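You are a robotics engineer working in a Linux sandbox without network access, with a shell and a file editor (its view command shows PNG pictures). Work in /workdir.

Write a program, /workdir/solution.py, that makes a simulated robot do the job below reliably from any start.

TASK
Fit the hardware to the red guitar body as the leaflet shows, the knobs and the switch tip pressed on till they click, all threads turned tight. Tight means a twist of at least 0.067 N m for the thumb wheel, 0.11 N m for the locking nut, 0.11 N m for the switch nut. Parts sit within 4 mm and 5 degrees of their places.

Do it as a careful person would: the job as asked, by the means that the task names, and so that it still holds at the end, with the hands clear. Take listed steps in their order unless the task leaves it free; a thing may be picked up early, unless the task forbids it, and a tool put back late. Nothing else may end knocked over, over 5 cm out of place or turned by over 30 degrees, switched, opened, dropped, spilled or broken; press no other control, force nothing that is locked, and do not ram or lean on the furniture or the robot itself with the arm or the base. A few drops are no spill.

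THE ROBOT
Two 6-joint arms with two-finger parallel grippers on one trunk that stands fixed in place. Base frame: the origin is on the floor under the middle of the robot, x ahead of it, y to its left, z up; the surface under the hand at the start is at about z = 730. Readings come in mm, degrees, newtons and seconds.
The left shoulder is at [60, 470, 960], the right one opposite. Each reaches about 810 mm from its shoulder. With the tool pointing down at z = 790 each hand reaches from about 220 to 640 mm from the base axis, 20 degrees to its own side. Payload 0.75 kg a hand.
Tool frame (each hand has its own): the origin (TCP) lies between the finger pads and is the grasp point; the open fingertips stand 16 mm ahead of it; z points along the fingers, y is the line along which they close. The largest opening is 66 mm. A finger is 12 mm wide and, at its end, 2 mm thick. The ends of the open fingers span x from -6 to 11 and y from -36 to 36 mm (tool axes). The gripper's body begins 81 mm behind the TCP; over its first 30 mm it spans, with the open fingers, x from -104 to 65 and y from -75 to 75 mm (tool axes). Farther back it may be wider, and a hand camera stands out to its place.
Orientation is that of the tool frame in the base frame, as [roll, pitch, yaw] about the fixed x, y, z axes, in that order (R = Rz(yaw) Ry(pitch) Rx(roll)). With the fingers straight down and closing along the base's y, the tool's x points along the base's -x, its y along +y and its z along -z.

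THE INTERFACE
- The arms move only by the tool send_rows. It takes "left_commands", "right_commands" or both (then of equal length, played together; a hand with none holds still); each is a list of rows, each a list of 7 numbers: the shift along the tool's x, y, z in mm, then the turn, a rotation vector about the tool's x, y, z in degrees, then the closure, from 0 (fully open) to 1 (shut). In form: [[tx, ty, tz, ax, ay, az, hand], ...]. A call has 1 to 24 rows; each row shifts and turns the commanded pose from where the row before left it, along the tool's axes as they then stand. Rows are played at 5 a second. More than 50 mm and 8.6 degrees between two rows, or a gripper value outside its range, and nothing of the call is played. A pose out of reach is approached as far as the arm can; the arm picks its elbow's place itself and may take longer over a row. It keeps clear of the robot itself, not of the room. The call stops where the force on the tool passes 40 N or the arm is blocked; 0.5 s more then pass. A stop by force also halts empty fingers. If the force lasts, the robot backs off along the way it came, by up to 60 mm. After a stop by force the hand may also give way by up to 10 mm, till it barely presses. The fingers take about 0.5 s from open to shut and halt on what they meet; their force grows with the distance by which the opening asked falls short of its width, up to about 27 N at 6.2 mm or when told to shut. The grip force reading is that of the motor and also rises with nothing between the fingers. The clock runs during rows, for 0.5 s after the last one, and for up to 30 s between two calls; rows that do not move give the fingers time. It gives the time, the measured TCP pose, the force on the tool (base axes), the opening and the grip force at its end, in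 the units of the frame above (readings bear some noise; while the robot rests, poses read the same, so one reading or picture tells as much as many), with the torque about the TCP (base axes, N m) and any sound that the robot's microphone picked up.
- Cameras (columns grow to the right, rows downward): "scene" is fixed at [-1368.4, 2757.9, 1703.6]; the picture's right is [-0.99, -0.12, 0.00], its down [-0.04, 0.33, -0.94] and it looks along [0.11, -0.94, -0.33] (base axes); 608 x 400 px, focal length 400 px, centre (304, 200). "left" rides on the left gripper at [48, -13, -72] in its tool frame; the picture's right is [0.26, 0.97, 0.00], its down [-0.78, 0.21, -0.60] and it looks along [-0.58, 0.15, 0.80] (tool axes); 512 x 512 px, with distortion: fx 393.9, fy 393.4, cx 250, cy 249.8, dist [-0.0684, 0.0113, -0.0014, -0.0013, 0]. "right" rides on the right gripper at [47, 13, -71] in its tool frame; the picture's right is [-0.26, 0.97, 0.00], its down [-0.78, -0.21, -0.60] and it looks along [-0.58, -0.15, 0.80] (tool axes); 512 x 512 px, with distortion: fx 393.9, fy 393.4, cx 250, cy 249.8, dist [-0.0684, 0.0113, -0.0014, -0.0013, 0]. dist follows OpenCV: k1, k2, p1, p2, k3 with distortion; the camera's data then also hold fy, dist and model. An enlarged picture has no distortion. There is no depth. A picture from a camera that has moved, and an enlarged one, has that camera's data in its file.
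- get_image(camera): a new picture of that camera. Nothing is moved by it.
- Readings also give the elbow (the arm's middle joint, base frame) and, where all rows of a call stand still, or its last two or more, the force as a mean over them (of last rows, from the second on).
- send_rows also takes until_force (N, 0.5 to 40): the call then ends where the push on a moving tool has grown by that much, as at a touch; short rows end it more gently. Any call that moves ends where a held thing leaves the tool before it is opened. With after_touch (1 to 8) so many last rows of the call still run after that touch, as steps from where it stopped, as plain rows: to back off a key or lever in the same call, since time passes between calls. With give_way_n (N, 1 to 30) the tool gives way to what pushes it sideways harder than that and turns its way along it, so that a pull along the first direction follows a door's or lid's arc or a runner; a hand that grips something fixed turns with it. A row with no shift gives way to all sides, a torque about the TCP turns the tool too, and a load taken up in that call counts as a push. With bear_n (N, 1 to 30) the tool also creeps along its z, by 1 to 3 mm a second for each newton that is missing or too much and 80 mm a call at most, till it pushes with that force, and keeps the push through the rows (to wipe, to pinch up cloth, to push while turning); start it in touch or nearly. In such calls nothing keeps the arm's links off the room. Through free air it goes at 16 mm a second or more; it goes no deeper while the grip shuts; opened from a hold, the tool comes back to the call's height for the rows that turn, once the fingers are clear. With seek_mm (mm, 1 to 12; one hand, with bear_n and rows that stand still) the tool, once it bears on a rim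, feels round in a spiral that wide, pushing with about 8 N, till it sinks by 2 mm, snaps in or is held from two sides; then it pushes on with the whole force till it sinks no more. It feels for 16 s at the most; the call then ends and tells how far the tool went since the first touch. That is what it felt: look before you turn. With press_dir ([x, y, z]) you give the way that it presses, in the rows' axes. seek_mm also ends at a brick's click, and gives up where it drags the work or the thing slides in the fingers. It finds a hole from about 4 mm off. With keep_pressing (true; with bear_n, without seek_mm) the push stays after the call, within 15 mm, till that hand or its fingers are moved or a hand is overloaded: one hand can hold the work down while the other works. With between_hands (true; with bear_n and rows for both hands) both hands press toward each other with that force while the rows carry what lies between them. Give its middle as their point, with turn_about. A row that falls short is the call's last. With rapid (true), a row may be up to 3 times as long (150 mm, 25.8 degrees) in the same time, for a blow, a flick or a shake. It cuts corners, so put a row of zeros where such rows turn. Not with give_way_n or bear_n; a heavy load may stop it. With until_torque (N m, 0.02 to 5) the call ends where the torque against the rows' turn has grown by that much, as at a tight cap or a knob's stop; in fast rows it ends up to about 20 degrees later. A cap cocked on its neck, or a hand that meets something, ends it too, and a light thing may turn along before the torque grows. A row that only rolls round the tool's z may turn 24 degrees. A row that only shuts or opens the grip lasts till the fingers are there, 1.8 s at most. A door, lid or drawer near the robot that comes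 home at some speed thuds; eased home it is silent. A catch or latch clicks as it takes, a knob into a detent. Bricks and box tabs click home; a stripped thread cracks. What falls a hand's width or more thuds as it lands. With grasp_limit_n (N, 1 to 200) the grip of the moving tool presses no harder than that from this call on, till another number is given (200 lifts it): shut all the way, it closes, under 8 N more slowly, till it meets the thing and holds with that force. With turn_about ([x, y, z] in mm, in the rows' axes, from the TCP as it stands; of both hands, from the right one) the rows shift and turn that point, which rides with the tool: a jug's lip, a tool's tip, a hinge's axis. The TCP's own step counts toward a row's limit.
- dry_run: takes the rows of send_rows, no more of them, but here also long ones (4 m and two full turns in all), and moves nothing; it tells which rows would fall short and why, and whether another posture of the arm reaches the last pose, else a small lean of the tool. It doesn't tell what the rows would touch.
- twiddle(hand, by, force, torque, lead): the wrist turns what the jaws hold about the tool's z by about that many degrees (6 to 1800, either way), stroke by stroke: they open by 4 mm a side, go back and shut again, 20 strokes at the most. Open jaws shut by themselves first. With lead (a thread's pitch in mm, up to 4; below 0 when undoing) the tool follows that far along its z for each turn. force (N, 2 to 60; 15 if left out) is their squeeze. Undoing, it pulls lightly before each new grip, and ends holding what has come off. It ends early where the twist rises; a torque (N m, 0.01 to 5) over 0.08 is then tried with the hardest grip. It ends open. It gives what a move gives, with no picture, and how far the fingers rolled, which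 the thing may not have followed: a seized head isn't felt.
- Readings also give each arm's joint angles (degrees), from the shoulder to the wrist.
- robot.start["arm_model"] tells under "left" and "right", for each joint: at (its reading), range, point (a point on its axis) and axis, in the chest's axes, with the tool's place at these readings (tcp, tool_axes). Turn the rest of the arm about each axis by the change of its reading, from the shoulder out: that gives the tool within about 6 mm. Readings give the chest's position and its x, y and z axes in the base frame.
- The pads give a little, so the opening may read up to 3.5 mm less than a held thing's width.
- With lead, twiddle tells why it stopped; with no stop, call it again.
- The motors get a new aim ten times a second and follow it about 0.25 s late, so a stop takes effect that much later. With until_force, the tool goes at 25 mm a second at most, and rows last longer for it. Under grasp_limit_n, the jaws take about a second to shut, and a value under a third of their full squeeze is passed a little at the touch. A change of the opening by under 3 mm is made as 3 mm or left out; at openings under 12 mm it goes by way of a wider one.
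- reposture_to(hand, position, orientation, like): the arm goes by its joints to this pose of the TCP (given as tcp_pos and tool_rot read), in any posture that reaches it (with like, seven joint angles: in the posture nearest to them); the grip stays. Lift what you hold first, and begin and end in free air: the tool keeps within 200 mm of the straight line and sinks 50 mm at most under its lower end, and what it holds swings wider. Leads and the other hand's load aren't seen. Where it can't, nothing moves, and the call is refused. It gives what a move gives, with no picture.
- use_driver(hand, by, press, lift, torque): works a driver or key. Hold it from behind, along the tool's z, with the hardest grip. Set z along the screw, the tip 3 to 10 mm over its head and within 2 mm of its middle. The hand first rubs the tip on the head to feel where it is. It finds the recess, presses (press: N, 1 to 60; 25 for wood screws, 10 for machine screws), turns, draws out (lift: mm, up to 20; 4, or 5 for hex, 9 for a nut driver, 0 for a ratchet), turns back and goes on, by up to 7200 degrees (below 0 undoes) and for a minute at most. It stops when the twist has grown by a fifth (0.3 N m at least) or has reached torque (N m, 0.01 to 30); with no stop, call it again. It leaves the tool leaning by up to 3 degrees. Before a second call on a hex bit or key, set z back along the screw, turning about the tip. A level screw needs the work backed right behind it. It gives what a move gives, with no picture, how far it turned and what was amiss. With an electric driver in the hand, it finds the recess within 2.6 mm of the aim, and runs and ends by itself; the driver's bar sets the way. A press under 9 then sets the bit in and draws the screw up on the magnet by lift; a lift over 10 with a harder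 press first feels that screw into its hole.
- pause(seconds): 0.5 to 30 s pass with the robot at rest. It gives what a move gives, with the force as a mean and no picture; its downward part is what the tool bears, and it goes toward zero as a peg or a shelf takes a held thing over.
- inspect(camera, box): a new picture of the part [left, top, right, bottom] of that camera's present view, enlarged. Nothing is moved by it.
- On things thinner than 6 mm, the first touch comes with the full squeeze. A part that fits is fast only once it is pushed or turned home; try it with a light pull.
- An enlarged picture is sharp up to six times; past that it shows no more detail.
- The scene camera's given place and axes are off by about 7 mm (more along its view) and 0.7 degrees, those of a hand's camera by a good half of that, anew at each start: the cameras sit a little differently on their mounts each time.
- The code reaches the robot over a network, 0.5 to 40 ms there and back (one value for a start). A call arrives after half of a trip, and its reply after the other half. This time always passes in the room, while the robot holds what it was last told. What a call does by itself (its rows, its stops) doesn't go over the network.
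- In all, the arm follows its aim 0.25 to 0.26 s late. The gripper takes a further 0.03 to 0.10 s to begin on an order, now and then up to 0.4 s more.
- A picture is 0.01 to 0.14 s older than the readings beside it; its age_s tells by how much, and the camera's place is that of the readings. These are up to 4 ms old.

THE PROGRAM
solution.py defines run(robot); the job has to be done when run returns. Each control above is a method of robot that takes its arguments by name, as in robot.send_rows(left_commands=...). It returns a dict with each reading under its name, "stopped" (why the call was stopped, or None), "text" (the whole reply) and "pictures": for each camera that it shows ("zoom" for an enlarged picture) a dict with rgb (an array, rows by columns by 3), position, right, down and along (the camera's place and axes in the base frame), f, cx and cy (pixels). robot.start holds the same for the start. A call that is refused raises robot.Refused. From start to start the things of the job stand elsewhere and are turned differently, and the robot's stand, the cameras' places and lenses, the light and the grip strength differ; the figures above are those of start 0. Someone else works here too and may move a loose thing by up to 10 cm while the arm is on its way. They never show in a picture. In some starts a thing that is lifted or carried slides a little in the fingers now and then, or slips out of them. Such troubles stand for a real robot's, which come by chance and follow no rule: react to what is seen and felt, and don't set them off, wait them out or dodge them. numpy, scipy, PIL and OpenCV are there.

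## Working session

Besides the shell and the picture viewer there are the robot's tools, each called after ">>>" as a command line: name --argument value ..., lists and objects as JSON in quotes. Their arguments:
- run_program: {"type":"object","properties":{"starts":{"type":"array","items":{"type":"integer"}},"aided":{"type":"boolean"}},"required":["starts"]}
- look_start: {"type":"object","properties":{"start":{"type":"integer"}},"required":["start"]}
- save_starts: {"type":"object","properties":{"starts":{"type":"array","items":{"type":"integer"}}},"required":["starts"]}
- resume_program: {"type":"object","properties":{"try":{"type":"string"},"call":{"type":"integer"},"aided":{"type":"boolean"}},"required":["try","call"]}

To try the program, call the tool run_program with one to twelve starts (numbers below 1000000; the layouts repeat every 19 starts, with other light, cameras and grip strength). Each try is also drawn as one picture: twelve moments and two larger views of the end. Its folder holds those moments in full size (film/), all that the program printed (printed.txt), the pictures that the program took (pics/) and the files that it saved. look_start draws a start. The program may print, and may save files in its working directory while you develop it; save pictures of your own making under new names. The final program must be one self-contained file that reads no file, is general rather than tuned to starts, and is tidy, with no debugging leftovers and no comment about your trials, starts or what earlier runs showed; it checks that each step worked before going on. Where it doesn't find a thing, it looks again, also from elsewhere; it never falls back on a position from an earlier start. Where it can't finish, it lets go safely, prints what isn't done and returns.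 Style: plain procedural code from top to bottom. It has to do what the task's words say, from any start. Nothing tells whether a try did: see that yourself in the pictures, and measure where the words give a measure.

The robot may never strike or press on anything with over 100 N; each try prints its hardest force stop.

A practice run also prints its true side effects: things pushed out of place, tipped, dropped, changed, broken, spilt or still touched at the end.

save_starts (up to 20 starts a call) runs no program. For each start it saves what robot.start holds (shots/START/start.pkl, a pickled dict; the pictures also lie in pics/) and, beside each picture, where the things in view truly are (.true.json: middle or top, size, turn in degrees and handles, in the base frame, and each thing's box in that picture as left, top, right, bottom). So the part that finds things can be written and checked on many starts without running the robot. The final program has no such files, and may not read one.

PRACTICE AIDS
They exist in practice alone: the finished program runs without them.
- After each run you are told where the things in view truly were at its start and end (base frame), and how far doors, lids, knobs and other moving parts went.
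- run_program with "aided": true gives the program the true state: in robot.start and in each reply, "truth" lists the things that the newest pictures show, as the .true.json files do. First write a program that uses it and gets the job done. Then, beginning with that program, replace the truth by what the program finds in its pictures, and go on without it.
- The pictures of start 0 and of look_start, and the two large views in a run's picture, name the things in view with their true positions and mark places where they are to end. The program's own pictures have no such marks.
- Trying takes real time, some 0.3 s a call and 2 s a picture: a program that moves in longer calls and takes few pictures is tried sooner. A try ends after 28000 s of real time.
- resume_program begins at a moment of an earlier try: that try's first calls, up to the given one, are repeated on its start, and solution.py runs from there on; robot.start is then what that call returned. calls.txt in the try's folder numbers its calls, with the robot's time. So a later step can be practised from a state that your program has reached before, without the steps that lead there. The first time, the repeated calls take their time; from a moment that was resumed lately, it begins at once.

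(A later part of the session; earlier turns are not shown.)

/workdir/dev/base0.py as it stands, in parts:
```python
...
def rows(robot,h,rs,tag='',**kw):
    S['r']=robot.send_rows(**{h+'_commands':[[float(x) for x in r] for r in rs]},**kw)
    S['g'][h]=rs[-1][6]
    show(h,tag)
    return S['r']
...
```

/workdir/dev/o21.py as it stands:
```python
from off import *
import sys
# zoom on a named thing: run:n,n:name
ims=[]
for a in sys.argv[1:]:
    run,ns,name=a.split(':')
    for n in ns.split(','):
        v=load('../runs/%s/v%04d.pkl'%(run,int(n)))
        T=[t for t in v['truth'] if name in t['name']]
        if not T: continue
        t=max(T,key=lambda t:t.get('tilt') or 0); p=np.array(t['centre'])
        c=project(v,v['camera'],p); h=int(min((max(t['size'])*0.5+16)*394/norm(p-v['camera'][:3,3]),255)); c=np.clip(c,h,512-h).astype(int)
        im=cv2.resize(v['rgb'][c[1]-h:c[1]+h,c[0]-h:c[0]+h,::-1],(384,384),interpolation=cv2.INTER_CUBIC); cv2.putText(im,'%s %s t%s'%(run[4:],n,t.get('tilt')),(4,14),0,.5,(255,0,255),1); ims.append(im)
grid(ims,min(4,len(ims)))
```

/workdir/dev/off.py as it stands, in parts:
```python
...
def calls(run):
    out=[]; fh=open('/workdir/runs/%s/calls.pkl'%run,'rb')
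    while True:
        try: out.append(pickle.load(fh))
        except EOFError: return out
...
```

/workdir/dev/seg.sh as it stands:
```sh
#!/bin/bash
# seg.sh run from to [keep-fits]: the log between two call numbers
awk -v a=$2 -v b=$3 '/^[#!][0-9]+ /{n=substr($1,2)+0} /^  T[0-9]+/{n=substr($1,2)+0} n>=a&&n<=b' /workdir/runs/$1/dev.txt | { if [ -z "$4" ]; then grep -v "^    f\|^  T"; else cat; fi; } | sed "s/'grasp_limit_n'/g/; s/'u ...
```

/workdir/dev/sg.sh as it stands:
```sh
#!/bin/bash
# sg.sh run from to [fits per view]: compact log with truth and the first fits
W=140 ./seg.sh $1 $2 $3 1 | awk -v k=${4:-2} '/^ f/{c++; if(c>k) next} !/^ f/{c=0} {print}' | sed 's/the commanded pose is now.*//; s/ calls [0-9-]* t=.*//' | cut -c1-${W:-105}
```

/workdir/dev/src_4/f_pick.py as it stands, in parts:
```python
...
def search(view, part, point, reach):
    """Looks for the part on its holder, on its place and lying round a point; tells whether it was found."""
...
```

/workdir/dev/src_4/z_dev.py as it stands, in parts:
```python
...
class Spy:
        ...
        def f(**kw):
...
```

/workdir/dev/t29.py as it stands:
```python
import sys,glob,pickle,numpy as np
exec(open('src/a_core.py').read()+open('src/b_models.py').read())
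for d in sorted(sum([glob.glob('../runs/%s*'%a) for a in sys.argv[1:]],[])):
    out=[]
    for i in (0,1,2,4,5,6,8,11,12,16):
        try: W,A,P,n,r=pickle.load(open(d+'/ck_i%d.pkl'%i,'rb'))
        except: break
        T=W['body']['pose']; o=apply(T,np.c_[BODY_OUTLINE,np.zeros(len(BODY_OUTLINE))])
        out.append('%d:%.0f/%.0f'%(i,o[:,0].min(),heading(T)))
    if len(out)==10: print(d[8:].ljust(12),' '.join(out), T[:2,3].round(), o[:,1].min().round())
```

```bash
cd /workdir/dev; cat t25.py | head -30; python3 - <<'EOF'
import glob,re
for d in sorted(glob.glob('../runs/05[0-6]*')):
    try: L=open(d+'/dev.txt').read().split('\n')
    except: continue
    for i,l in enumerate(L):
        if l.startswith('!') and 'left the tool' in l:
            b=[x for x in L[max(0,i-25):i] if re.match(r'  T\d+ \[',x)]; a=[x for x in L[i:i+60] if re.match(r'  T\d+ \[',x)]
            k=[x for x in L[i:i+40] if x.startswith('= ')]
            m=re.search(r'([lr]) \[(.*?)\]',l)
            print(d[8:],l.split()[0],k[0][2:].split('->')[0] if k else '',m.group(2),re.search(r'row \d+',l).group(0) if 'row' in l else '','|',b[-1][2:60] if b else '','=>',a[0][2:75] if a else '', 'thud' if 'thud' in l else '')
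EOF
```

```text
import sys,glob,re,numpy as np
# slips and slides
for d in sorted(sum([glob.glob('../runs/%s*'%a) for a in sys.argv[1:]],[])):
    try: L=open(d+'/dev.txt').read().split('\n')
    except: continue
    idx=None; hist=[]; n=0; out=[]
    for k,l in enumerate(L):
        if l.startswith('== checkpoint i'): idx=int(l.split()[2][1:]); hist=[]
        m=re.match(r'[#!](\d+) ',l)
        if m: n=int(m.group(1))
        m=re.match(r'  T(\d+)',l)
        if m: n=int(m.group(1))
        if l.startswith('= pick') or l.startswith('= put_down'): 
            if l.startswith('= put_down'): hist=[]
        m=re.match(r'\s+in tool \[(.*?)\] \[(.*?)\]',l)
        if m:
            p=np.array(m.group(1).split(),float); a=np.array(m.group(2).split(),float)
            if hist and (np.abs(p-hist[-1][0]).max()>2 or np.abs(a-hist[-1][1]).max()>5): out.append('i%s@%d slide %s %s'%(idx,n,(p-hist[-1][0]).round(1),(a-hist[-1][1])[:2].round()))
            hist.append((p,a))
        if l.startswith('!') and 'left the tool' in l:
            nxt=[x for x in L[k:k+30] if x.startswith('  T') and '[' in x]
            out.append('i%s@%d SLIP %s last %s -> %s'%(idx,n,re.search(r'row \d+',l).group(0),hist[-1][0] if hist else None,nxt[0].strip()[:70] if nxt else ''))
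            hist=[]
    if out: print(d[8:]); [print('    ',o) for o in out[:4]]
050_start2 !346 put_down left tailpiece  709.7, 396.2, 862.3 row 4 | T345 [711.0, 398.0, 761.0] y-103.0 t1 | => T348 [709.0, 402.0, 737.0] y-104.0 t0 | 
051_start12 !240 seat right switch washer  284.7, -180.4, 797.1 row 2 | T234 [288.0, -173.0, 822.0] y-51.0 t76 | => T243 [298.0, -149.0, 778.0] y-41.0 t1 | 
051_start12 !259 seat right switch washer  294.2, -166.9, 812.5 row 6 | T257 [290.0, -171.0, 816.0] y-42.0 t2 | => T261 [276.0, -152.0, 778.0] y-4.0 t1 | 
053_start12 !542  397.0, 0.1, 818.7 row 1 |  =>  
053_start14 !291 pick left bridge  642.6, 254.7, 782.6 row 8 | T288 [642.0, 250.0, 736.0] y-88.0 t0 | => T292 [640.0, 263.0, 736.0] y93.0 t90 | 
053_start19 !508 pick right locking nut  385.6, -8.6, 851.8 row 8 | T505 [381.0, -4.0, 802.0] y-62.0 t1 | => T509 [375.0, -7.0, 802.0] y-63.0 t1 | 
053_start19 !522 seat right locking nut  378.8, -9.9, 877.5 row 2 | T521 [375.0, -15.0, 804.0] y-62.0 t2 | => T524 [375.0, -15.0, 802.0] y-62.0 t1 | 
053_start19 !536 seat right locking nut  381.5, -11.7, 863.3 row 4 | T535 [375.0, -23.0, 804.0] y-56.0 t2 | => T538 [376.0, -22.0, 802.0] y-55.0 t1 | 
053_start19 !557 seat right locking nut  383.6, -24.7, 877.4 row 3 | T556 [375.0, -29.0, 804.0] y-54.0 t2 | => T559 [376.0, -28.0, 802.0] y-54.0 t1 | 
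053_start19 !572 seat right locking nut  384.2, -33.1, 894.0 row 3 | T571 [375.0, -35.0, 804.0] y-58.0 t1 | => T574 [376.0, -35.0, 802.0] y-58.0 t1 | 
053_start19 !615 seat right locking nut  377.2, -43.9, 843.4 row 4 | T614 [375.0, -43.0, 803.0] y-55.0 t1 | => T617 [375.0, -43.0, 802.0] y-56.0 t1 | 
053_start19 !638 seat right locking nut  377.3, -53.5, 838.4 row 4 | T637 [375.0, -48.0, 803.0] y-54.0 t1 | => T640 [375.0, -48.0, 802.0] y-55.0 t1 | 
053_start19 !651 seat right locking nut  384.0, -53.5, 885.8 row 3 | T650 [375.0, -54.0, 803.0] y-58.0 t1 | => T653 [375.0, -54.0, 802.0] y-57.0 t1 | 
053_start19 !672 seat right locking nut  381.1, -59.4, 900.4 row 4 | T671 [374.0, -62.0, 803.0] y-59.0 t1 | => T674 [375.0, -62.0, 802.0] y-59.0 t1 | 
053_start19 !685 seat right locking nut  382.4, -67.1, 896.2 row 3 | T684 [374.0, -69.0, 803.0] y-60.0 t1 | => T687 [374.0, -68.0, 802.0] y-58.0 t1 | 
053_start19 !698 seat right locking nut  380.6, -72.5, 896.8 row 3 | T697 [374.0, -73.0, 803.0] y-57.0 t1 | =>  
053_start24 !675 seat right open-coil pickup  346.1, 22.4, 876.4 row 4 | T674 [337.0, 64.0, 820.0] y-33.0 t1 | => T677 [333.0, 64.0, 790.0] y-34.0 t1 | 
053_start27 !516 seat right locking nut  398.1, -194.1, 896.6 row 12 | T515 [535.0, -456.0, 773.0] y-97.0 t1 | => T518 [414.0, -246.0, 774.0] y-79.0 t91 | 
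053_start27 !531 seat right locking nut  386.0, -4.4, 843.3 row 4 | T530 [378.0, -4.0, 800.0] y-61.0 t1 | => T533 [378.0, -4.0, 800.0] y-61.0 t1 | 
053_start27 !542 pick right locking nut  376.9, -3.7, 849.0 row 8 | T539 [378.0, -4.0, 800.0] y-61.0 t1 | => T543 [375.0, -8.0, 800.0] y-61.0 t1 | 
053_start27 !558 pick right locking nut  377.7, -8.1, 848.2 row 8 | T555 [375.0, -8.0, 800.0] y-61.0 t1 | => T559 [375.0, -12.0, 800.0] y-61.0 t1 | 
053_start27 !570 pick right locking nut  377.9, -10.9, 846.5 row 8 | T567 [375.0, -12.0, 800.0] y-61.0 t1 | => T571 [375.0, -12.0, 800.0] y-61.0 t1 | 
053_start27 !584 seat right locking nut  375.8, -18.1, 835.6 row 4 | T583 [375.0, -19.0, 803.0] y-62.0 t2 | => T586 [375.0, -19.0, 800.0] y-62.0 t1 | 
053_start27 !595 pick right locking nut  377.8, -17.8, 847.7 row 8 | T592 [375.0, -19.0, 800.0] y-62.0 t1 | => T596 [375.0, -19.0, 800.0] y-62.0 t1 | 
053_start27 !607 pick right locking nut  378.6, -18.0, 844.9 row 8 | T604 [375.0, -19.0, 800.0] y-62.0 t1 | => T608 [375.0, -19.0, 800.0] y-62.0 t1 | 
053_start27 !621 seat right locking nut  378.7, -17.1, 877.5 row 3 | T620 [375.0, -19.0, 800.0] y-62.0 t1 | => T623 [375.0, -19.0, 800.0] y-62.0 t1 | 
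053_start27 !633 pick right locking nut  376.5, -19.2, 846.6 row 8 | T630 [375.0, -19.0, 800.0] y-62.0 t1 | => T634 [375.0, -19.0, 800.0] y-62.0 t1 | 
053_start27 !646 pick right locking nut  377.2, -19.0, 847.2 row 8 | T643 [375.0, -19.0, 800.0] y-62.0 t1 | => T647 [375.0, -19.0, 800.0] y-62.0 t1 | 
053_start27 !660 pick right locking nut  377.1, -20.7, 849.1 row 8 | T657 [375.0, -19.0, 800.0] y-62.0 t1 | => T661 [375.0, -19.0, 800.0] y-62.0 t1 | 
053_start27 !672 pick right locking nut  376.1, -19.4, 845.6 row 8 | T669 [375.0, -19.0, 800.0] y-62.0 t1 | => T673 [375.0, -18.0, 800.0] y-61.0 t1 | 
054_start41 !406 seat right locking nut  394.3, 5.0, 832.0 row 4 | T402 [395.0, 5.0, 835.0] y-54.0 t4 | => T408 [394.0, 4.0, 807.0] y-53.0 t1 | 
055_start45 !141 pick left bridge  345.7, 71.3, 830.9 row 8 | T138 [342.0, 70.0, 784.0] y-139.0 t1 | => T142 [339.0, 69.0, 784.0] y-140.0 t1 | 
055_start53 !273 find_part tipped tailpiece  345.1, 77.1, 868.6 row 5 | T272 [348.0, 70.0, 818.0] y-138.0 t1 | => T280 [364.0, 78.0, 786.0] y-138.0 t1 | 
056_start27 !302 pick right bridge  347.6, 62.8, 823.9 row 8 | T299 [348.0, 63.0, 784.0] y-35.0 t1 | => T303 [346.0, 61.0, 784.0] y-35.0 t1 | 
056_start27 !678 seat right open-coil pickup  346.8, 17.5, 878.2 row 4 | T677 [336.0, 56.0, 818.0] y-33.0 t1 | => T680 [330.0, 56.0, 790.0] y-31.0 t1 | 
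056_start45 !735 put_down left covered pickup  382.2, 289.0, 864.2 row 5 | T734 [391.0, 347.0, 777.0] y-58.0 t0 | => T737 [337.0, 405.0, 742.0] y138.0 t180 | 
056_start53 !680 pick right open-coil pickup  337.9, 74.6, 846.8 row 8 | T677 [341.0, 71.0, 790.0] y-30.0 t1 | => T681 [340.0, 69.0, 790.0] y-30.0 t1 | 
056_start55 !300 seat right bridge  358.9, -55.5, 902.1 row 12 | T299 [347.0, 60.0, 815.0] y-36.0 t1 | => T302 [348.0, -22.0, 787.0] y42.0 t92 | 
056_start59 !283 pick left bridge  684.9, 245.2, 783.1 row 8 | T280 [701.0, 261.0, 736.0] y-66.0 t0 | => T284 [699.0, 253.0, 736.0] y-62.0 t0 | 
056_start59 !425 pick right tailpiece  347.7, 66.5, 826.8 row 8 | T422 [348.0, 63.0, 786.0] y-34.0 t1 | => T426 [348.0, 60.0, 786.0] y-34.0 t1 | 
056_start59 !879 seat right pickup ring  363.6, -92.1, 841.5 row 6 | T878 [367.0, -107.0, 860.0] y-78.0 t3 | [672.0, -493.0, 74 => T880 [367.0, -101.0, 782.0] y-79.0 t1 | [672.0, -493.0, 749.0] y-103.0 t0 
056_start61 !555 fasten right locking nut  393.9, -0.3, 813.2 row 1 | T550 [384.0, -5.0, 801.0] y12.0 t1 | => T560 [382.0, -6.0, 801.0] y-31.0 t1 | 
```

```bash
cd /workdir/dev; ./sg.sh 056_start61 750 782 1 | head -60; echo; ./sg.sh 056_start71 646 672 1 | head -50
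```

```text
#750 1128s r [286.8 -44.2 886.0] F[0.8 1.5 3.8] o65.9/0.0 
 T751 [381.0 -6.0 800.0] y-73.0 t1 | [302.0 -25.0 799.0] y-61.0 t1 |
 f0751 body 332 0.85 [-0.08 0.07 0.19 0.47 0.43 0.21] [353.38 -60.8 778.03] 13.3
= in_place right locking nut -> True
= install locking nut -> True
#752 1133s r [384.4 -81.9 831.9] F[0.6 1.6 2.8] o0.0/25.9 
#753 1134s r [384.9 -82.5 828.5] F[1.1 1.7 3.4] o0.0/25.9 
#754 1137s r [382.8 -86.5 798.5] F[1.6 2.2 3.3] o0.0/25.5 
#755 1139s r [384.5 -85.8 798.3] F[1.1 2.1 2.7] o0.0/25.7 
 settle 1.5 True 2 [ 0.01 -0.11 0.01 0.54 0.79 0.7 ] [384. -85. 798.] 487
#756 1141s r [384.6 -84.8 784.4] F[0.5 1.9 2.5] o0.0/25.8 
#757 1142s r [390.3 -83.5 786.5] F[-7.5 -8.8 1.8] o0.0/25.2 
#758 1144s r [391.1 -84.0 786.6] F[-24.7 -13.0 12.7] o0.0/25.7 
!759 1145s r [393.1 -83.6 787.3] F[1.9 0.8 0.5] o0.0/0.1 row 2 the force on the tool passed its limit at 
#760 1147s r [383.6 -87.7 858.4] F[-0.4 0.1 -4.6] o0.0/0.0 
#761 1152s r [269.8 -160.2 952.1] F[0.6 0.7 3.5] o65.9/0.2 
#762 1153s r [269.4 -161.3 949.0] F[-0.1 1.7 3.2] o65.9/0.1 
 T763 [383.0 -5.0 800.0] y-73.0 t1 | [304.0 -25.0 799.0] y-60.0 t1 |
 f0763 body 542 0.87 [-0.2 -1.16 0.6 -1.44 1.73 0.19] [355.76 -59.97 778.19] 13.9
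= find_again right body -> True
 [355.75 -59.97 778.19] 13.9 [-1.17 -0.07] 7
#764 1159s r [387.2 -82.7 829.7] F[0.0 1.9 2.5] o0.0/25.8 
#765 1160s r [387.4 -82.9 828.3] F[1.4 1.0 2.3] o0.0/25.4 
#766 1162s r [385.0 -82.3 798.1] F[1.8 2.1 2.9] o0.0/25.4 
#767 1164s r [385.9 -82.6 798.6] F[0.8 1.6 3.9] o0.0/26.0 
 settle 1.5 True 2 [-0.06 -0.11 -0.18 -0.66 -1.04 0.38] [387. -84. 798.] 490
#768 1166s r [388.6 -82.9 784.7] F[-0.1 0.4 6.0] o0.0/26.0 
#769 1167s r [392.2 -83.5 784.1] F[-8.8 -10.6 2.4] o0.0/25.6 
#770 1169s r [393.4 -84.2 784.1] F[-22.8 -10.0 9.8] o0.0/25.6 
#771 1170s r [395.4 -83.6 784.1] F[-29.8 -16.2 14.9] o0.0/25.8 
!772 1171s r [398.1 -81.8 784.6] F[0.1 0.7 -0.3] o0.0/0.0 row 2 the force on the tool passed its limit at
#773 1173s r [388.1 -87.6 855.7] F[0.2 0.2 -4.4] o0.0/0.1 
#774 1178s r [274.6 -162.4 949.0] F[-0.2 1.7 4.2] o65.5/0.0 
#775 1180s r [275.2 -161.6 945.8] F[0.1 -0.2 1.1] o65.5/0.0 
 T776 [387.0 -3.0 801.0] y-71.0 t1 | [308.0 -25.0 799.0] y-59.0 t1 |
 f0776 body 537 0.85 [-0.22 -1.14 1.22 -0.93 1.89 0.11] [360.96 -58.42 778.11] 15.2
= find_again right body -> True
 [360.95 -58.42 778.11] 15.2 [-1.15 -0.07] 8
= keep_body_clear -> None
== checkpoint i6 776
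#777 1184s r [289.1 -348.0 930.3] F[1.0 0.7 3.1] o65.5/0.1 
#778 1187s l [367.7 333.6 930.8] F[0.5 -1.2 2.5] o65.9/0.0 
 T779 [418.0 263.0 742.0] y-75.0 t0 |
 f0779 body 0 0.00 [ 0. 0. -0. 0. 0. 0.] [360.95 -58.42 778.11] 15.2
= find_part open-coil pickup -> True
#780 1191s l [421.0 262.1 812.6] F[0.8 -0.6 2.9] o59.9/0.2 
 T781 [418.0 263.0 742.0] y-75.0 t0 |
 f0781 open_pickup 142 0.98 [-0. -0.02 -0.12 -0.23 0.49 0. ] [418.69 262.75 730.53] 14.6
#782 1194s l [421.2 263.3 770.4] F[1.2 -0.1 2.9] o59.9/0.2 
 settle 3.0 True 1 [-0.14 0.12 0.09 0.01 -0.34 -0.76] [422. 264. 770.] 417

 T646 [383.0 6.0 800.0] y-65.0 t1 | [305.0 -19.0 799.0] y-37.0 t1 |
 f0646 body 380 0.86 [-0.08 -0. 0.35 0.74 0.84 0.11] [356.95 -56.28 778.38] 17.0
= in_place right locking nut -> True
= install locking nut -> True
#647 971s r [387.8 -61.9 836.3] F[0.2 2.0 3.7] o0.0/26.2 
#648 972s r [388.2 -63.1 832.4] F[0.6 0.1 2.8] o0.0/26.2 
#649 974s r [388.4 -63.9 802.3] F[-0.1 1.2 2.6] o0.0/25.7 
 settle 1.5 True 1 [ 0.21 -0.25 0.07 0.54 -1.29 -0.23] [389. -77. 799.] 497
#650 976s r [388.9 -60.9 797.5] F[-2.5 -3.2 16.3] o0.0/25.7 
#651 977s r [392.4 -57.8 797.7] F[-10.0 -8.0 13.2] o0.0/26.2 
#652 979s r [413.4 -64.9 798.2] F[-9.7 -1.3 13.3] o0.0/25.8 
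#653 981s r [402.9 -65.6 867.9] F[0.8 1.3 -4.8] o0.0/25.6 
#654 986s r [286.1 -147.0 966.3] F[0.3 1.0 3.7] o65.7/0.1 
#655 988s r [286.9 -147.6 962.4] F[0.2 0.6 2.4] o65.7/0.1 
 T656 [384.0 6.0 800.0] y-65.0 t1 |
 f0656 body 484 0.88 [-0.06 -0.94 -0.07 -0.92 -1.12 1.25] [357.09 -56.89 779.25] 17.0
= find_again right body -> True
 [357.09 -56.89 779.24] 17.0 [-0.91 -0.22] 7
#657 994s r [384.0 -61.5 833.0] F[0.7 1.3 2.6] o0.0/24.6 
#658 995s r [384.0 -62.1 830.3] F[-1.2 -1.5 1.8] o0.0/23.9 
#659 997s r [388.3 -63.9 804.2] F[1.0 1.6 3.3] o0.0/24.3 
#660 999s r [388.3 -66.4 802.8] F[1.4 0.0 3.1] o0.0/23.9 
 settle 1.5 True 2 [ 0.21 -0.08 0.04 0.2 0.5 0.07] [390. -78. 800.] 496
#661 1002s r [388.9 -65.8 788.3] F[0.5 1.4 6.7] o0.0/24.0 
#662 1002s r [393.9 -64.3 788.8] F[-7.6 -9.5 2.9] o0.0/24.5 
#663 1004s r [396.4 -65.4 788.7] F[-24.9 -13.1 10.6] o0.0/23.7 
#664 1005s r [400.7 -64.2 788.7] F[-26.6 -14.7 11.5] o0.0/23.6 
!665 1006s r [404.7 -62.1 789.5] F[4.3 4.4 -0.5] o0.0/0.0 row 2 the force on the tool passed its limit at
#666 1008s r [395.0 -67.3 858.8] F[0.4 0.0 -4.5] o0.0/0.1 
#667 1014s r [277.8 -145.0 956.7] F[0.9 0.1 4.0] o66.0/0.0 
#668 1015s r [278.6 -145.2 952.8] F[0.4 1.5 3.9] o66.0/0.1 
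 T669 [391.0 9.0 801.0] y-63.0 t1 | [314.0 -19.0 799.0] y-35.0 t1 |
 f0669 body 558 0.87 [-0.04 -1.01 -1.09 -1.48 -1.02 0.97] [366.53 -54.29 778.97] 18.9
= find_again right body -> True
 [366.52 -54.29 778.96] 18.9 [-0.96 -0.29] 8
= keep_body_clear -> None
== checkpoint i6 669
#670 1020s r [293.7 -335.2 933.6] F[-0.7 0.3 3.9] o66.0/0.1 
#671 1023s l [360.4 341.5 931.5] F[0.7 -0.2 2.9] o66.0/0.1 
 T672 [506.0 263.0 742.0] y-91.0 t0 |
 f0672 body 0 0.00 [ 0. -0. 0. 0. 0. 0.] [366.52 -54.29 778.96] 18.9
= find_part open-coil pickup -> True
```

```bash
cd /workdir/dev; for s in 61 71; do grep -n "draw_body_near" ../runs/056_start$s/dev.txt | head -1; awk '/= survey body/{f=1} /draw_body_near/{f=0} f' ../runs/056_start$s/dev.txt | grep "^[#!]" | grep " o0.0" | sed 's/Mz.*//' | tr -d ',' | awk '{printf "%s ", $0; if (NR%2==0) print ""}' | cut -c1-170; done; python3 t29.py 056 | cut -c1-260
```

```text
155:= draw_body_near -> True calls 39-89 t=159 cpu 2.9
#41 80s   r [528.4 -29.0 825.3] F[-5.5 -5.6 0.8]  #42 82s   r [533.1 -23.2 811.6] F[7.1 7.3 -1.2]  
#43 84s   r [531.6 -26.5 802.0] F[10.0 12.0 -1.6]  #44 86s   r [531.0 -27.5 783.9] F[10.6 11.9 -3.6]  
#45 88s   r [526.2 -30.9 784.4] F[-8.0 -9.3 2.2]  #46 90s   r [523.3 -32.0 784.9] F[5.1 -10.7 1.6]  
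#47 92s   r [508.5 -35.1 784.9] F[25.8 11.4 -1.5]  #48 93s   r [488.3 -38.0 784.4] F[24.6 8.3 -0.7]  
#49 94s   r [471.0 -39.6 784.0] F[28.4 9.8 1.5]  #50 95s   r [449.1 -40.6 785.5] F[9.1 -9.2 0.9]  
#51 96s   r [436.1 -39.9 786.1] F[20.9 5.6 -5.8]  #52 97s   r [434.3 -39.1 786.1] F[27.1 8.3 2.6]  
#53 98s   r [434.1 -39.2 786.1] F[27.7 9.8 2.5]  #54 98s   r [432.8 -39.5 785.9] F[27.2 10.8 2.6]  
#55 99s   r [432.6 -39.5 785.9] F[23.7 6.6 0.6]  #56 100s   r [432.5 -39.5 785.9] F[23.8 7.0 1.8]  
#57 102s   r [440.0 -40.8 850.7] F[0.3 -0.2 -4.6]  #60 110s   r [451.7 56.1 848.0] F[1.9 3.7 3.1]  
#61 112s   r [450.4 55.9 825.5] F[2.1 3.7 2.6]  #62 114s   r [452.2 56.8 807.2] F[5.2 8.2 0.7]  
#63 115s   r [445.0 50.0 803.0] F[-4.8 -9.5 1.2]  #64 117s   r [438.7 46.5 803.0] F[5.9 -4.0 1.1]  
#65 118s   r [417.7 38.4 801.8] F[19.8 18.6 2.4]  #66 120s   r [391.4 29.5 800.4] F[17.1 17.8 2.4]  
#67 121s   r [395.0 26.7 860.8] F[1.8 0.3 -4.2]  #70 129s   r [406.2 -49.4 827.4] F[-1.2 -0.7 1.7]  
#71 131s   r [404.1 -45.7 801.2] F[2.4 3.5 2.8]  #72 133s   r [404.6 -44.7 795.0] F[2.4 3.6 17.3]  
#73 134s   r [399.7 -52.4 786.0] F[2.0 2.6 2.5]  #74 135s   r [398.5 -54.6 782.8] F[22.0 17.8 -1.6]  
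#75 136s   r [379.3 -61.9 782.1] F[19.0 17.0 -3.0]  #76 137s   r [364.4 -68.4 782.5] F[18.4 16.2 -3.5]  
#77 139s   r [368.3 -70.3 848.6] F[0.6 0.6 -5.0]  #80 146s   r [368.8 -18.0 844.0] F[0.3 2.8 2.9]  
#81 148s   r [367.9 -19.4 819.4] F[-1.6 -2.3 1.9]  #82 150s   r [368.5 -18.0 801.0] F[1.2 1.6 2.7]  
#83 151s   r [365.9 -24.0 794.3] F[11.4 16.6 1.0]  #84 152s   r [362.3 -32.7 795.9] F[15.8 19.5 -2.2]  
#85 154s   r [351.5 -40.9 795.7] F[15.2 18.2 -3.4]  #86 154s   r [340.4 -51.4 796.6] F[13.0 16.2 -4.0]  
#87 156s   r [342.9 -50.2 861.6] F[1.0 0.3 -5.1]  #526 821s  {'until_torque': 0.1} r [398.3 -2.6 817.8] F[0.5 0.9 1.2]  
#527 823s   r [397.7 -3.4 832.4] F[3.3 3.6 -4.3]  #535 833s  {'grasp_limit_n': 200} r [395.9 1.8 816.4] F[2.6 3.9 0.4]  
#536 835s   r [395.3 0.1 830.8] F[1.4 0.0 -5.0]  #546 849s  {'grasp_limit_n': 200} r [394.9 -0.5 816.2] F[-1.2 -0.8 -0.6]  
#547 851s   r [394.7 -4.2 833.6] F[3.5 3.5 -5.3]  !555 860s   r [393.9 -0.3 813.2] F[-1.5 -2.3 -0.2]  
#752 1133s   r [384.4 -81.9 831.9] F[0.6 1.6 2.8]  #753 1134s   r [384.9 -82.5 828.5] F[1.1 1.7 3.4]  
#754 1137s   r [382.8 -86.5 798.5] F[1.6 2.2 3.3]  #755 1139s   r [384.5 -85.8 798.3] F[1.1 2.1 2.7]  
#756 1141s   r [384.6 -84.8 784.4] F[0.5 1.9 2.5]  #757 1142s   r [390.3 -83.5 786.5] F[-7.5 -8.8 1.8]  
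#758 1144s   r [391.1 -84.0 786.6] F[-24.7 -13.0 12.7]  !759 1145s   r [393.1 -83.6 787.3] F[1.9 0.8 0.5]  
#760 1147s   r [383.6 -87.7 858.4] F[-0.4 0.1 -4.6]  #764 1159s   r [387.2 -82.7 829.7] F[0.0 1.9 2.5]  
#765 1160s   r [387.4 -82.9 828.3] F[1.4 1.0 2.3]  #766 1162s   r [385.0 -82.3 798.1] F[1.8 2.1 2.9]  
#767 1164s   r [385.9 -82.6 798.6] F[0.8 1.6 3.9]  #768 1166s   r [388.6 -82.9 784.7] F[-0.1 0.4 6.0]  
#769 1167s   r [392.2 -83.5 784.1] F[-8.8 -10.6 2.4]  #770 1169s   r [393.4 -84.2 784.1] F[-22.8 -10.0 9.8]  
#771 1170s   r [395.4 -83.6 784.1] F[-29.8 -16.2 14.9]  !772 1171s   r [398.1 -81.8 784.6] F[0.1 0.7 -0.3]  
#773 1173s   r [388.1 -87.6 855.7] F[0.2 0.2 -4.4]  
157:= draw_body_near -> True calls 39-91 t=168 cpu 3.0
#41 80s   r [526.7 -24.4 823.6] F[6.7 7.1 0.8]  #42 82s   r [526.9 -22.8 807.0] F[10.6 10.9 -3.7]  
#43 84s   r [530.9 -20.1 808.7] F[6.0 6.3 1.3]  #44 86s   r [522.3 -26.5 787.6] F[-11.2 -12.0 2.2]  
#45 89s   r [519.6 -25.8 787.9] F[4.0 -11.2 3.0]  #46 90s   r [504.9 -27.9 787.6] F[24.8 6.5 2.4]  
#47 92s   r [488.9 -30.2 789.8] F[25.6 9.3 1.2]  #48 93s   r [473.4 -31.5 789.7] F[25.5 6.2 2.5]  
#49 94s   r [454.4 -31.9 789.4] F[20.2 -0.3 7.4]  #50 95s   r [440.1 -31.1 789.3] F[22.7 2.2 3.8]  
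#51 96s   r [439.2 -31.1 789.5] F[19.8 0.3 3.0]  #52 97s   r [438.9 -31.1 789.5] F[19.2 0.0 2.8]  
#53 97s   r [438.8 -31.2 789.3] F[19.2 -0.9 1.7]  #54 98s   r [438.7 -31.2 789.3] F[17.8 -2.4 2.8]  
#55 99s   r [438.6 -31.1 789.3] F[18.0 -1.7 3.8]  #56 101s   r [448.0 -31.4 868.1] F[-10.9 -10.8 -0.2]  
#59 109s   r [456.3 59.2 852.0] F[1.3 1.3 3.2]  #60 112s   r [454.7 59.7 828.2] F[3.3 4.0 2.4]  
#61 114s   r [454.8 58.5 825.6] F[6.3 7.6 0.9]  #62 116s   r [454.3 60.2 836.3] F[3.5 5.5 1.8]  
#63 118s   r [455.7 60.2 834.0] F[2.9 3.7 1.4]  #64 120s   r [455.2 58.7 806.3] F[7.9 12.4 -3.5]  
#65 121s   r [450.1 54.6 805.5] F[-6.4 -8.5 2.4]  #66 124s   r [442.8 52.4 806.2] F[8.7 0.0 3.8]  
#67 125s   r [421.1 43.9 805.5] F[15.2 10.9 6.1]  #68 126s   r [396.6 36.0 804.7] F[16.9 17.3 0.5]  
#69 128s   r [405.2 38.4 882.1] F[-7.7 -11.8 -0.8]  #72 136s   r [410.2 -3.7 850.8] F[-1.0 -0.8 2.6]  
#73 138s   r [411.0 -3.6 826.9] F[1.0 -0.3 3.0]  #74 140s   r [410.7 -4.0 806.4] F[2.4 3.3 2.1]  
#75 141s   r [404.6 -8.6 802.7] F[-8.5 -11.7 0.1]  #76 142s   r [400.8 -9.6 803.5] F[11.2 6.1 0.2]  
#77 143s   r [386.9 -17.8 802.4] F[20.3 16.9 1.7]  #78 145s   r [370.8 -25.0 802.2] F[18.3 16.6 -4.3]  
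#79 146s   r [376.3 -24.3 863.7] F[1.3 0.7 -4.9]  #82 154s   r [395.0 -76.4 834.7] F[1.4 0.4 3.1]  
#83 156s   r [393.1 -75.6 804.9] F[1.8 1.7 3.1]  #84 158s   r [393.6 -75.4 788.6] F[0.2 1.4 2.6]  
#85 159s   r [389.9 -78.1 783.8] F[9.8 10.6 2.1]  #86 160s   r [381.0 -80.6 784.0] F[18.2 15.7 -2.1]  
#87 162s   r [365.4 -90.1 783.8] F[15.9 14.3 -3.4]  #88 163s   r [349.1 -98.9 784.4] F[15.7 13.6 -6.1]  
#89 165s   r [354.7 -98.0 851.8] F[0.4 0.5 -4.1]  #647 971s   r [387.8 -61.9 836.3] F[0.2 2.0 3.7]  
#648 972s   r [388.2 -63.1 832.4] F[0.6 0.1 2.8]  #649 974s   r [388.4 -63.9 802.3] F[-0.1 1.2 2.6]  
#650 976s   r [388.9 -60.9 797.5] F[-2.5 -3.2 16.3]  #651 977s   r [392.4 -57.8 797.7] F[-10.0 -8.0 13.2]  
#652 979s   r [413.4 -64.9 798.2] F[-9.7 -1.3 13.3]  #653 981s   r [402.9 -65.6 867.9] F[0.8 1.3 -4.8]  
#657 994s   r [384.0 -61.5 833.0] F[0.7 1.3 2.6]  #658 995s   r [384.0 -62.1 830.3] F[-1.2 -1.5 1.8]  
#659 997s   r [388.3 -63.9 804.2] F[1.0 1.6 3.3]  #660 999s   r [388.3 -66.4 802.8] F[1.4 0.0 3.1]  
#661 1002s   r [388.9 -65.8 788.3] F[0.5 1.4 6.7]  #662 1002s   r [393.9 -64.3 788.8] F[-7.6 -9.5 2.9]  
#663 1004s   r [396.4 -65.4 788.7] F[-24.9 -13.1 10.6]  #664 1005s   r [400.7 -64.2 788.7] F[-26.6 -14.7 11.5]  
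!665 1006s   r [404.7 -62.1 789.5] F[4.3 4.4 -0.5]  #666 1008s   r [395.0 -67.3 858.8] F[0.4 0.0 -4.5]  
056_start12  0:194/10 1:194/10 2:194/10 4:194/10 5:191/11 6:188/12 8:188/12 11:188/12 12:188/12 16:187/12 [358. -58.] -293.0
056_start20  0:192/11 1:192/11 2:192/11 4:191/12 5:189/12 6:185/13 8:185/13 11:184/13 12:183/13 16:184/13 [356. -57.] -294.0
056_start27  0:194/10 1:193/10 2:193/10 4:193/10 5:191/10 6:185/12 8:185/12 11:185/12 12:185/12 16:184/12 [355. -57.] -292.0
056_start53  0:192/14 1:191/14 2:192/14 4:192/14 5:190/14 6:190/14 8:190/14 11:190/14 12:189/14 16:189/14 [363. -49.] -286.0
056_start59  0:196/10 1:196/10 2:193/10 4:194/11 5:187/12 6:186/12 8:185/12 11:186/12 12:184/12 16:186/12 [357. -56.] -291.0
056_start61  0:195/11 1:194/11 2:195/11 4:195/11 5:182/13 6:187/15 8:186/15 11:187/15 12:186/15 16:186/15 [360. -59.] -297.0
056_start63  0:192/10 1:192/10 2:192/10 4:192/10 5:187/11 6:185/11 8:184/11 11:185/11 12:183/11 16:184/11 [354. -53.] -288.0
056_start66  0:192/9 1:192/9 2:192/9 4:192/9 5:191/9 6:191/9 8:190/9 11:189/9 12:190/9 16:190/9 [358. -51.] -286.0
056_start68  0:198/9 1:197/9 2:197/9 4:197/9 5:190/10 6:189/11 8:189/11 11:189/11 12:188/11 16:189/11 [359. -53.] -287.0
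056_start71  0:191/15 1:186/16 2:187/16 4:187/15 5:182/16 6:189/19 8:188/19 11:189/19 12:189/19 16:188/19 [366. -54.] -294.0
```

```bash
cd /workdir/dev; python3 t25.py 053 054 056 | grep -v SLIP | cut -c1-120 | head -90; cat src/a_core.py | sed -n 1,60p
```

```text
053_start12
     i4@658 slide [-2.8  0.1 -2. ] [9. 0.]
     i4@660 slide [ 2.7  0.4 -1.4] [1. 0.]
053_start14
053_start18
     i6@691 slide [ 3.4 -0.1 -1. ] [-10.   0.]
053_start19
     i4@521 slide [2.2 0.1 1.1] [-10.  -0.]
053_start20
     i5@598 slide [-3.  -0.7  4.6] [-1. -0.]
     i5@639 slide [ 2.   0.3 -6.5] [4. 0.]
053_start23
     i9@862 slide [ 0.6  0.6 -2. ] [-2. -0.]
     i16@1219 slide [4.9 0.4 1.1] [-25.  -0.]
     i16@1222 slide [-4.6 -0.5  1.7] [6. 0.]
     i16@1230 slide [-0.5  0.   0.2] [12.  0.]
053_start24
053_start27
053_start32
     i16@1076 slide [1.6 0.3 0.3] [-7.  0.]
053_start35
     i16@1127 slide [ 7.1  1.5 -4.3] [-19.  -0.]
     i16@1130 slide [-6.1 -1.1  2.2] [14.  0.]
054_start41
     i6@686 slide [ 1.5 -0.   4.7] [-2. -0.]
     i16@1126 slide [ 1.8 -0.1 -0.4] [-8. -0.]
054_start43
     i6@700 slide [0.6 0.  2.8] [ 0. -0.]
     i7@720 slide [-0.1  0.   3. ] [-0.  0.]
     i7@758 slide [1.5 0.1 3.2] [-0.  0.]
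056_start20
     i7@757 slide [-3.9 -0.2  0.2] [10.  0.]
056_start27
056_start45
056_start53
     i6@695 slide [-3.6  0.  -2.1] [2. 0.]
056_start55
     i2@374 slide [-2.  -0.3 -1. ] [-13.  -0.]
056_start59
     i2@298 slide [-4.8  0.5  4.5] [-1.  0.]
     i6@757 slide [ 0.4 -0.1  2.2] [-0.  0.]
056_start61
056_start63
     i4@446 slide [ 2.   0.5 -1.1] [0. 0.]
     i6@840 slide [ 0.4 -0.1  4.6] [ 0. -0.]
     i8@938 slide [ 4.3 -0.1  3.1] [0. 0.]
"""Fits the hardware to the red guitar body in the order of the leaflet.

Poses are 4 x 4 matrices in mm.  A thing's frame has its origin under its middle and x along
its length; the body's frame lies on its top, between the bridge posts, with y toward the tail.
"""
import cv2
import numpy as np
from scipy.optimize import least_squares
from scipy.spatial.transform import Rotation

inv = np.linalg.inv
norm = np.linalg.norm

HANDS = ("left", "right")
OTHER = {"left": "right", "right": "left"}
SHOULDER = {"left": np.array([60.0, 470.0]), "right": np.array([60.0, -470.0])}
FULL_OPENING = 66.0
FINGER_END = 15.6
BENCH_Z, BOARD_Z, BODY_Z = 730.0, 739.0, 778.0
WALL_Y = -650.0
GRIPPER_CORNERS = [(x, y, -96) for x in (-104, 65) for y in (-75, 75)]


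# ------------------------------------------------------------------ poses

def spin(vector):
    return Rotation.from_rotvec(vector, degrees=True).as_matrix()


def frame(rotation, place):
    pose = np.eye(4)
    pose[:3, :3], pose[:3, 3] = rotation, place
    return pose


def level(x, y, z, yaw=0.0):
    return frame(spin([0, 0, yaw]), [x, y, z])


def nudge(pose, step):
    """The pose after a turn (degrees) and a shift (mm) in its own axes."""
    return pose @ frame(spin(step[:3]), step[3:])


def difference(a, b):
    """The step that nudges a onto b."""
    d = inv(a) @ b
    return np.r_[Rotation.from_matrix(d[:3, :3]).as_rotvec(degrees=True), d[:3, 3]]


def shifted(pose, offset):
    return frame(pose[:3, :3], pose[:3, 3] + offset)


def raised(pose, height):
    return shifted(pose, [0, 0, height])


def apply(pose, points):
    return np.asarray(points, float) @ pose[:3, :3].T + pose[:3, 3]
```

```bash
cd /workdir/dev; rm -f ../pics/m1.png; python3 o21.py 056_start45:724,737,739,741:"covered pickup" 053_start27:518:"locking nut" 056_start55:312,315:bridge; ls ../pics/m1.png
```

```text
../pics/m1.png
```

View /workdir/pics/m1.png

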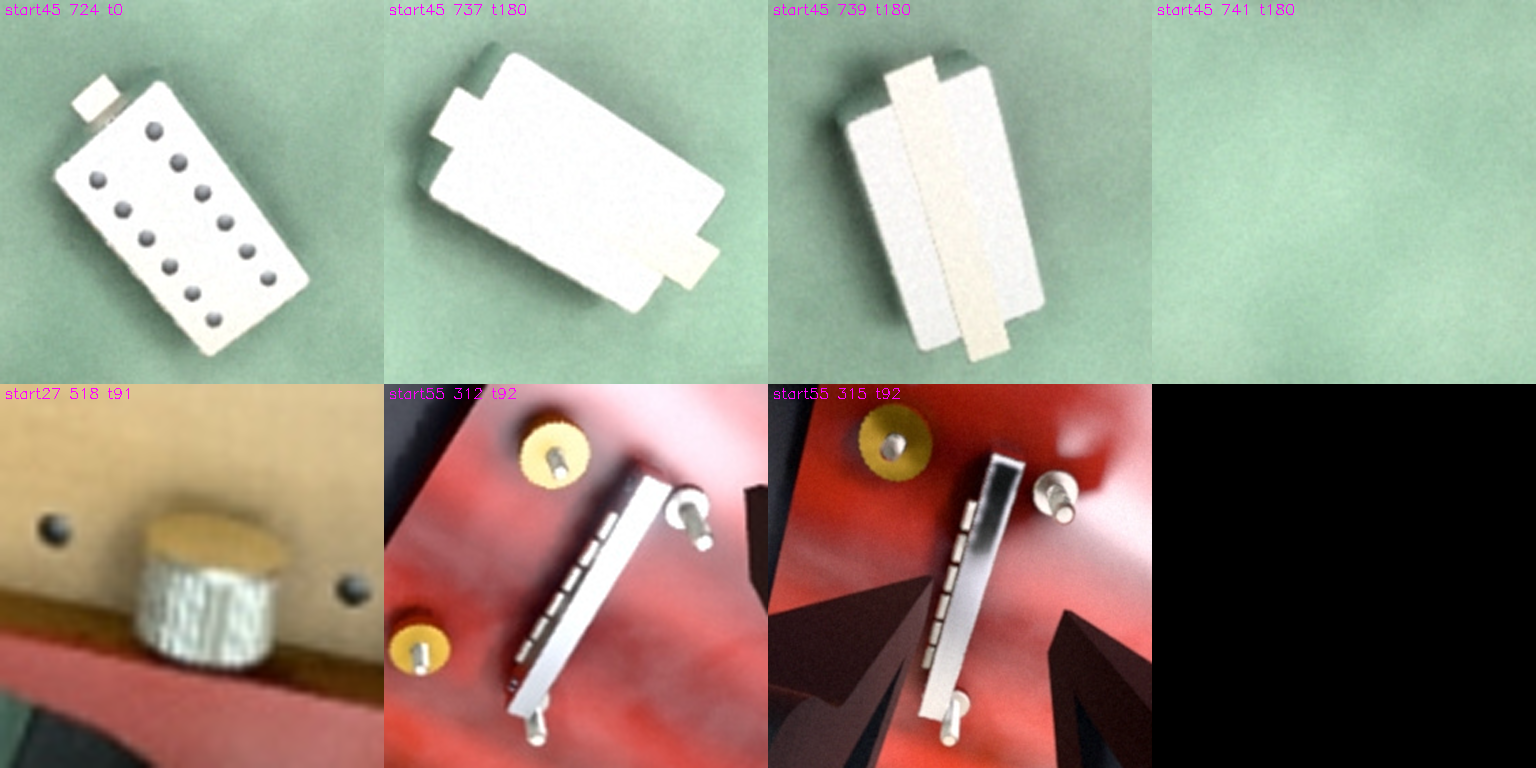

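```bash
cd /workdir/dev; cat > t31.py <<'EOF'
import sys,glob,re
from off import *
# twist readings in pull_tight
for d in sorted(glob.glob('../runs/%s*'%sys.argv[1])):
    L=open(d+'/dev.txt').read().split('\n'); C={c[0]:c for c in calls(d[8:])}
    out=[]
    for l in L:
        m=re.match(r'= pull_tight right (.*?) -> (\w+) calls (\d+)-(\d+)',l)
        if m:
            a,b=int(m.group(3)),int(m.group(4)); s=[]
            for n in range(a+1,b+1):
                if n not in C: continue
                _,name,kw,r=C[n]; rows=np.array(kw.get('right_commands',[[0]*7]))
                if rows[:,5].sum()>20 and rows[0,6]==1 and np.abs(rows[:,:3]).max()<.01:
                    p=C[n-1][3]; s.append('%s%.2f(%d)'%('*' if r['stopped'] else '',r['right_moment'][2],r['right_joint angles'][6]-p['right_joint angles'][6]))
            out.append(m.group(1)[:4]+' '+' '.join(s))
    print(d[8:]); [print('    ',o) for o in out]
EOF
python3 t31.py 056 | head -50
```

```text
056_start12
     thum *-0.07(5) 0.16(38)
     thum *-0.08(6) 0.06(39)
     lock *-0.14(20) 0.11(39) 0.12(38) 0.09(39) 0.18(39)
     lock *-0.10(8) 0.22(38) 0.15(38) 0.21(38) 0.20(38)
     swit *-0.19(20) 0.10(38) 0.07(38) 0.13(38)
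056_start20
     thum *-0.09(13) 0.10(39)
     thum *0.02(44) 0.11(39)
     lock *-0.12(2) 0.15(38) 0.17(38) 0.14(39) 0.13(38)
     lock *-0.19(2) 0.13(38) 0.20(38) 0.15(38) 0.18(38)
     swit *-0.11(15) 0.15(39) 0.07(39) 0.05(39)
056_start27
     thum *-0.03(7) 0.20(38)
     thum *-0.05(32) 0.23(38)
     lock *-0.11(4) 0.16(38) 0.22(38) 0.18(38) 0.12(39)
     lock *-0.08(5) 0.17(38) 0.05(38) 0.08(39) 0.12(39)
     swit *-0.06(5) 0.32(38) 0.18(38) 0.25(38)
056_start45
     thum *-0.07(7) 0.13(39)
     thum *-0.06(9) 0.10(38)
     lock *-0.10(30) 0.15(38) 0.22(38) 0.10(38) 0.12(39)
     lock *-0.09(9) 0.16(38) 0.19(38) 0.14(38) 0.12(38)
056_start53
     thum *-0.08(8) 0.09(39)
     thum *-0.09(8) 0.02(39)
     lock *-0.06(6) 0.17(38) 0.17(38) 0.19(38) 0.18(38)
     lock *-0.09(11) 0.19(38) 0.17(38) 0.18(38) 0.21(39)
     swit 0.15(48) *0.01(6) 0.14(38) 0.08(38) 0.10(39)
056_start55
     thum *-0.04(17) 0.09(39)
     thum *-0.02(6) 0.08(39)
056_start59
     thum *0.04(5) 0.09(38)
     thum *0.01(36) 0.28(38)
     lock 0.09(48) *-0.08(17) 0.11(39) 0.18(38) 0.18(38) 0.19(38)
     lock *-0.14(5) 0.16(38) 0.11(38) 0.18(38) 0.12(38)
     swit *-0.02(4) 0.12(38) 0.28(37) 0.24(37)
056_start61
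     thum *-0.02(20) 0.06(39)
     thum *0.00(10) 0.00(39)
     lock *-0.13(6) 0.08(39) 0.14(38) 0.11(39) 0.15(38)
     lock *-0.11(8) 0.11(39) 0.18(39) 0.10(38) 0.11(39)
     swit *-0.07(14) -0.04(39) 0.06(39) 0.11(39)
056_start63
     thum *-0.01(1) 0.23(38)
     thum *-0.09(3) 0.02(39)
     lock *-0.10(31) 0.14(38) 0.12(39) 0.19(38) 0.17(38)
     lock *-0.11(7) 0.10(39) 0.10(38) 0.15(39) 0.07(39)
     swit *-0.06(13) 0.28(38) 0.29(38) 0.23(38)
```

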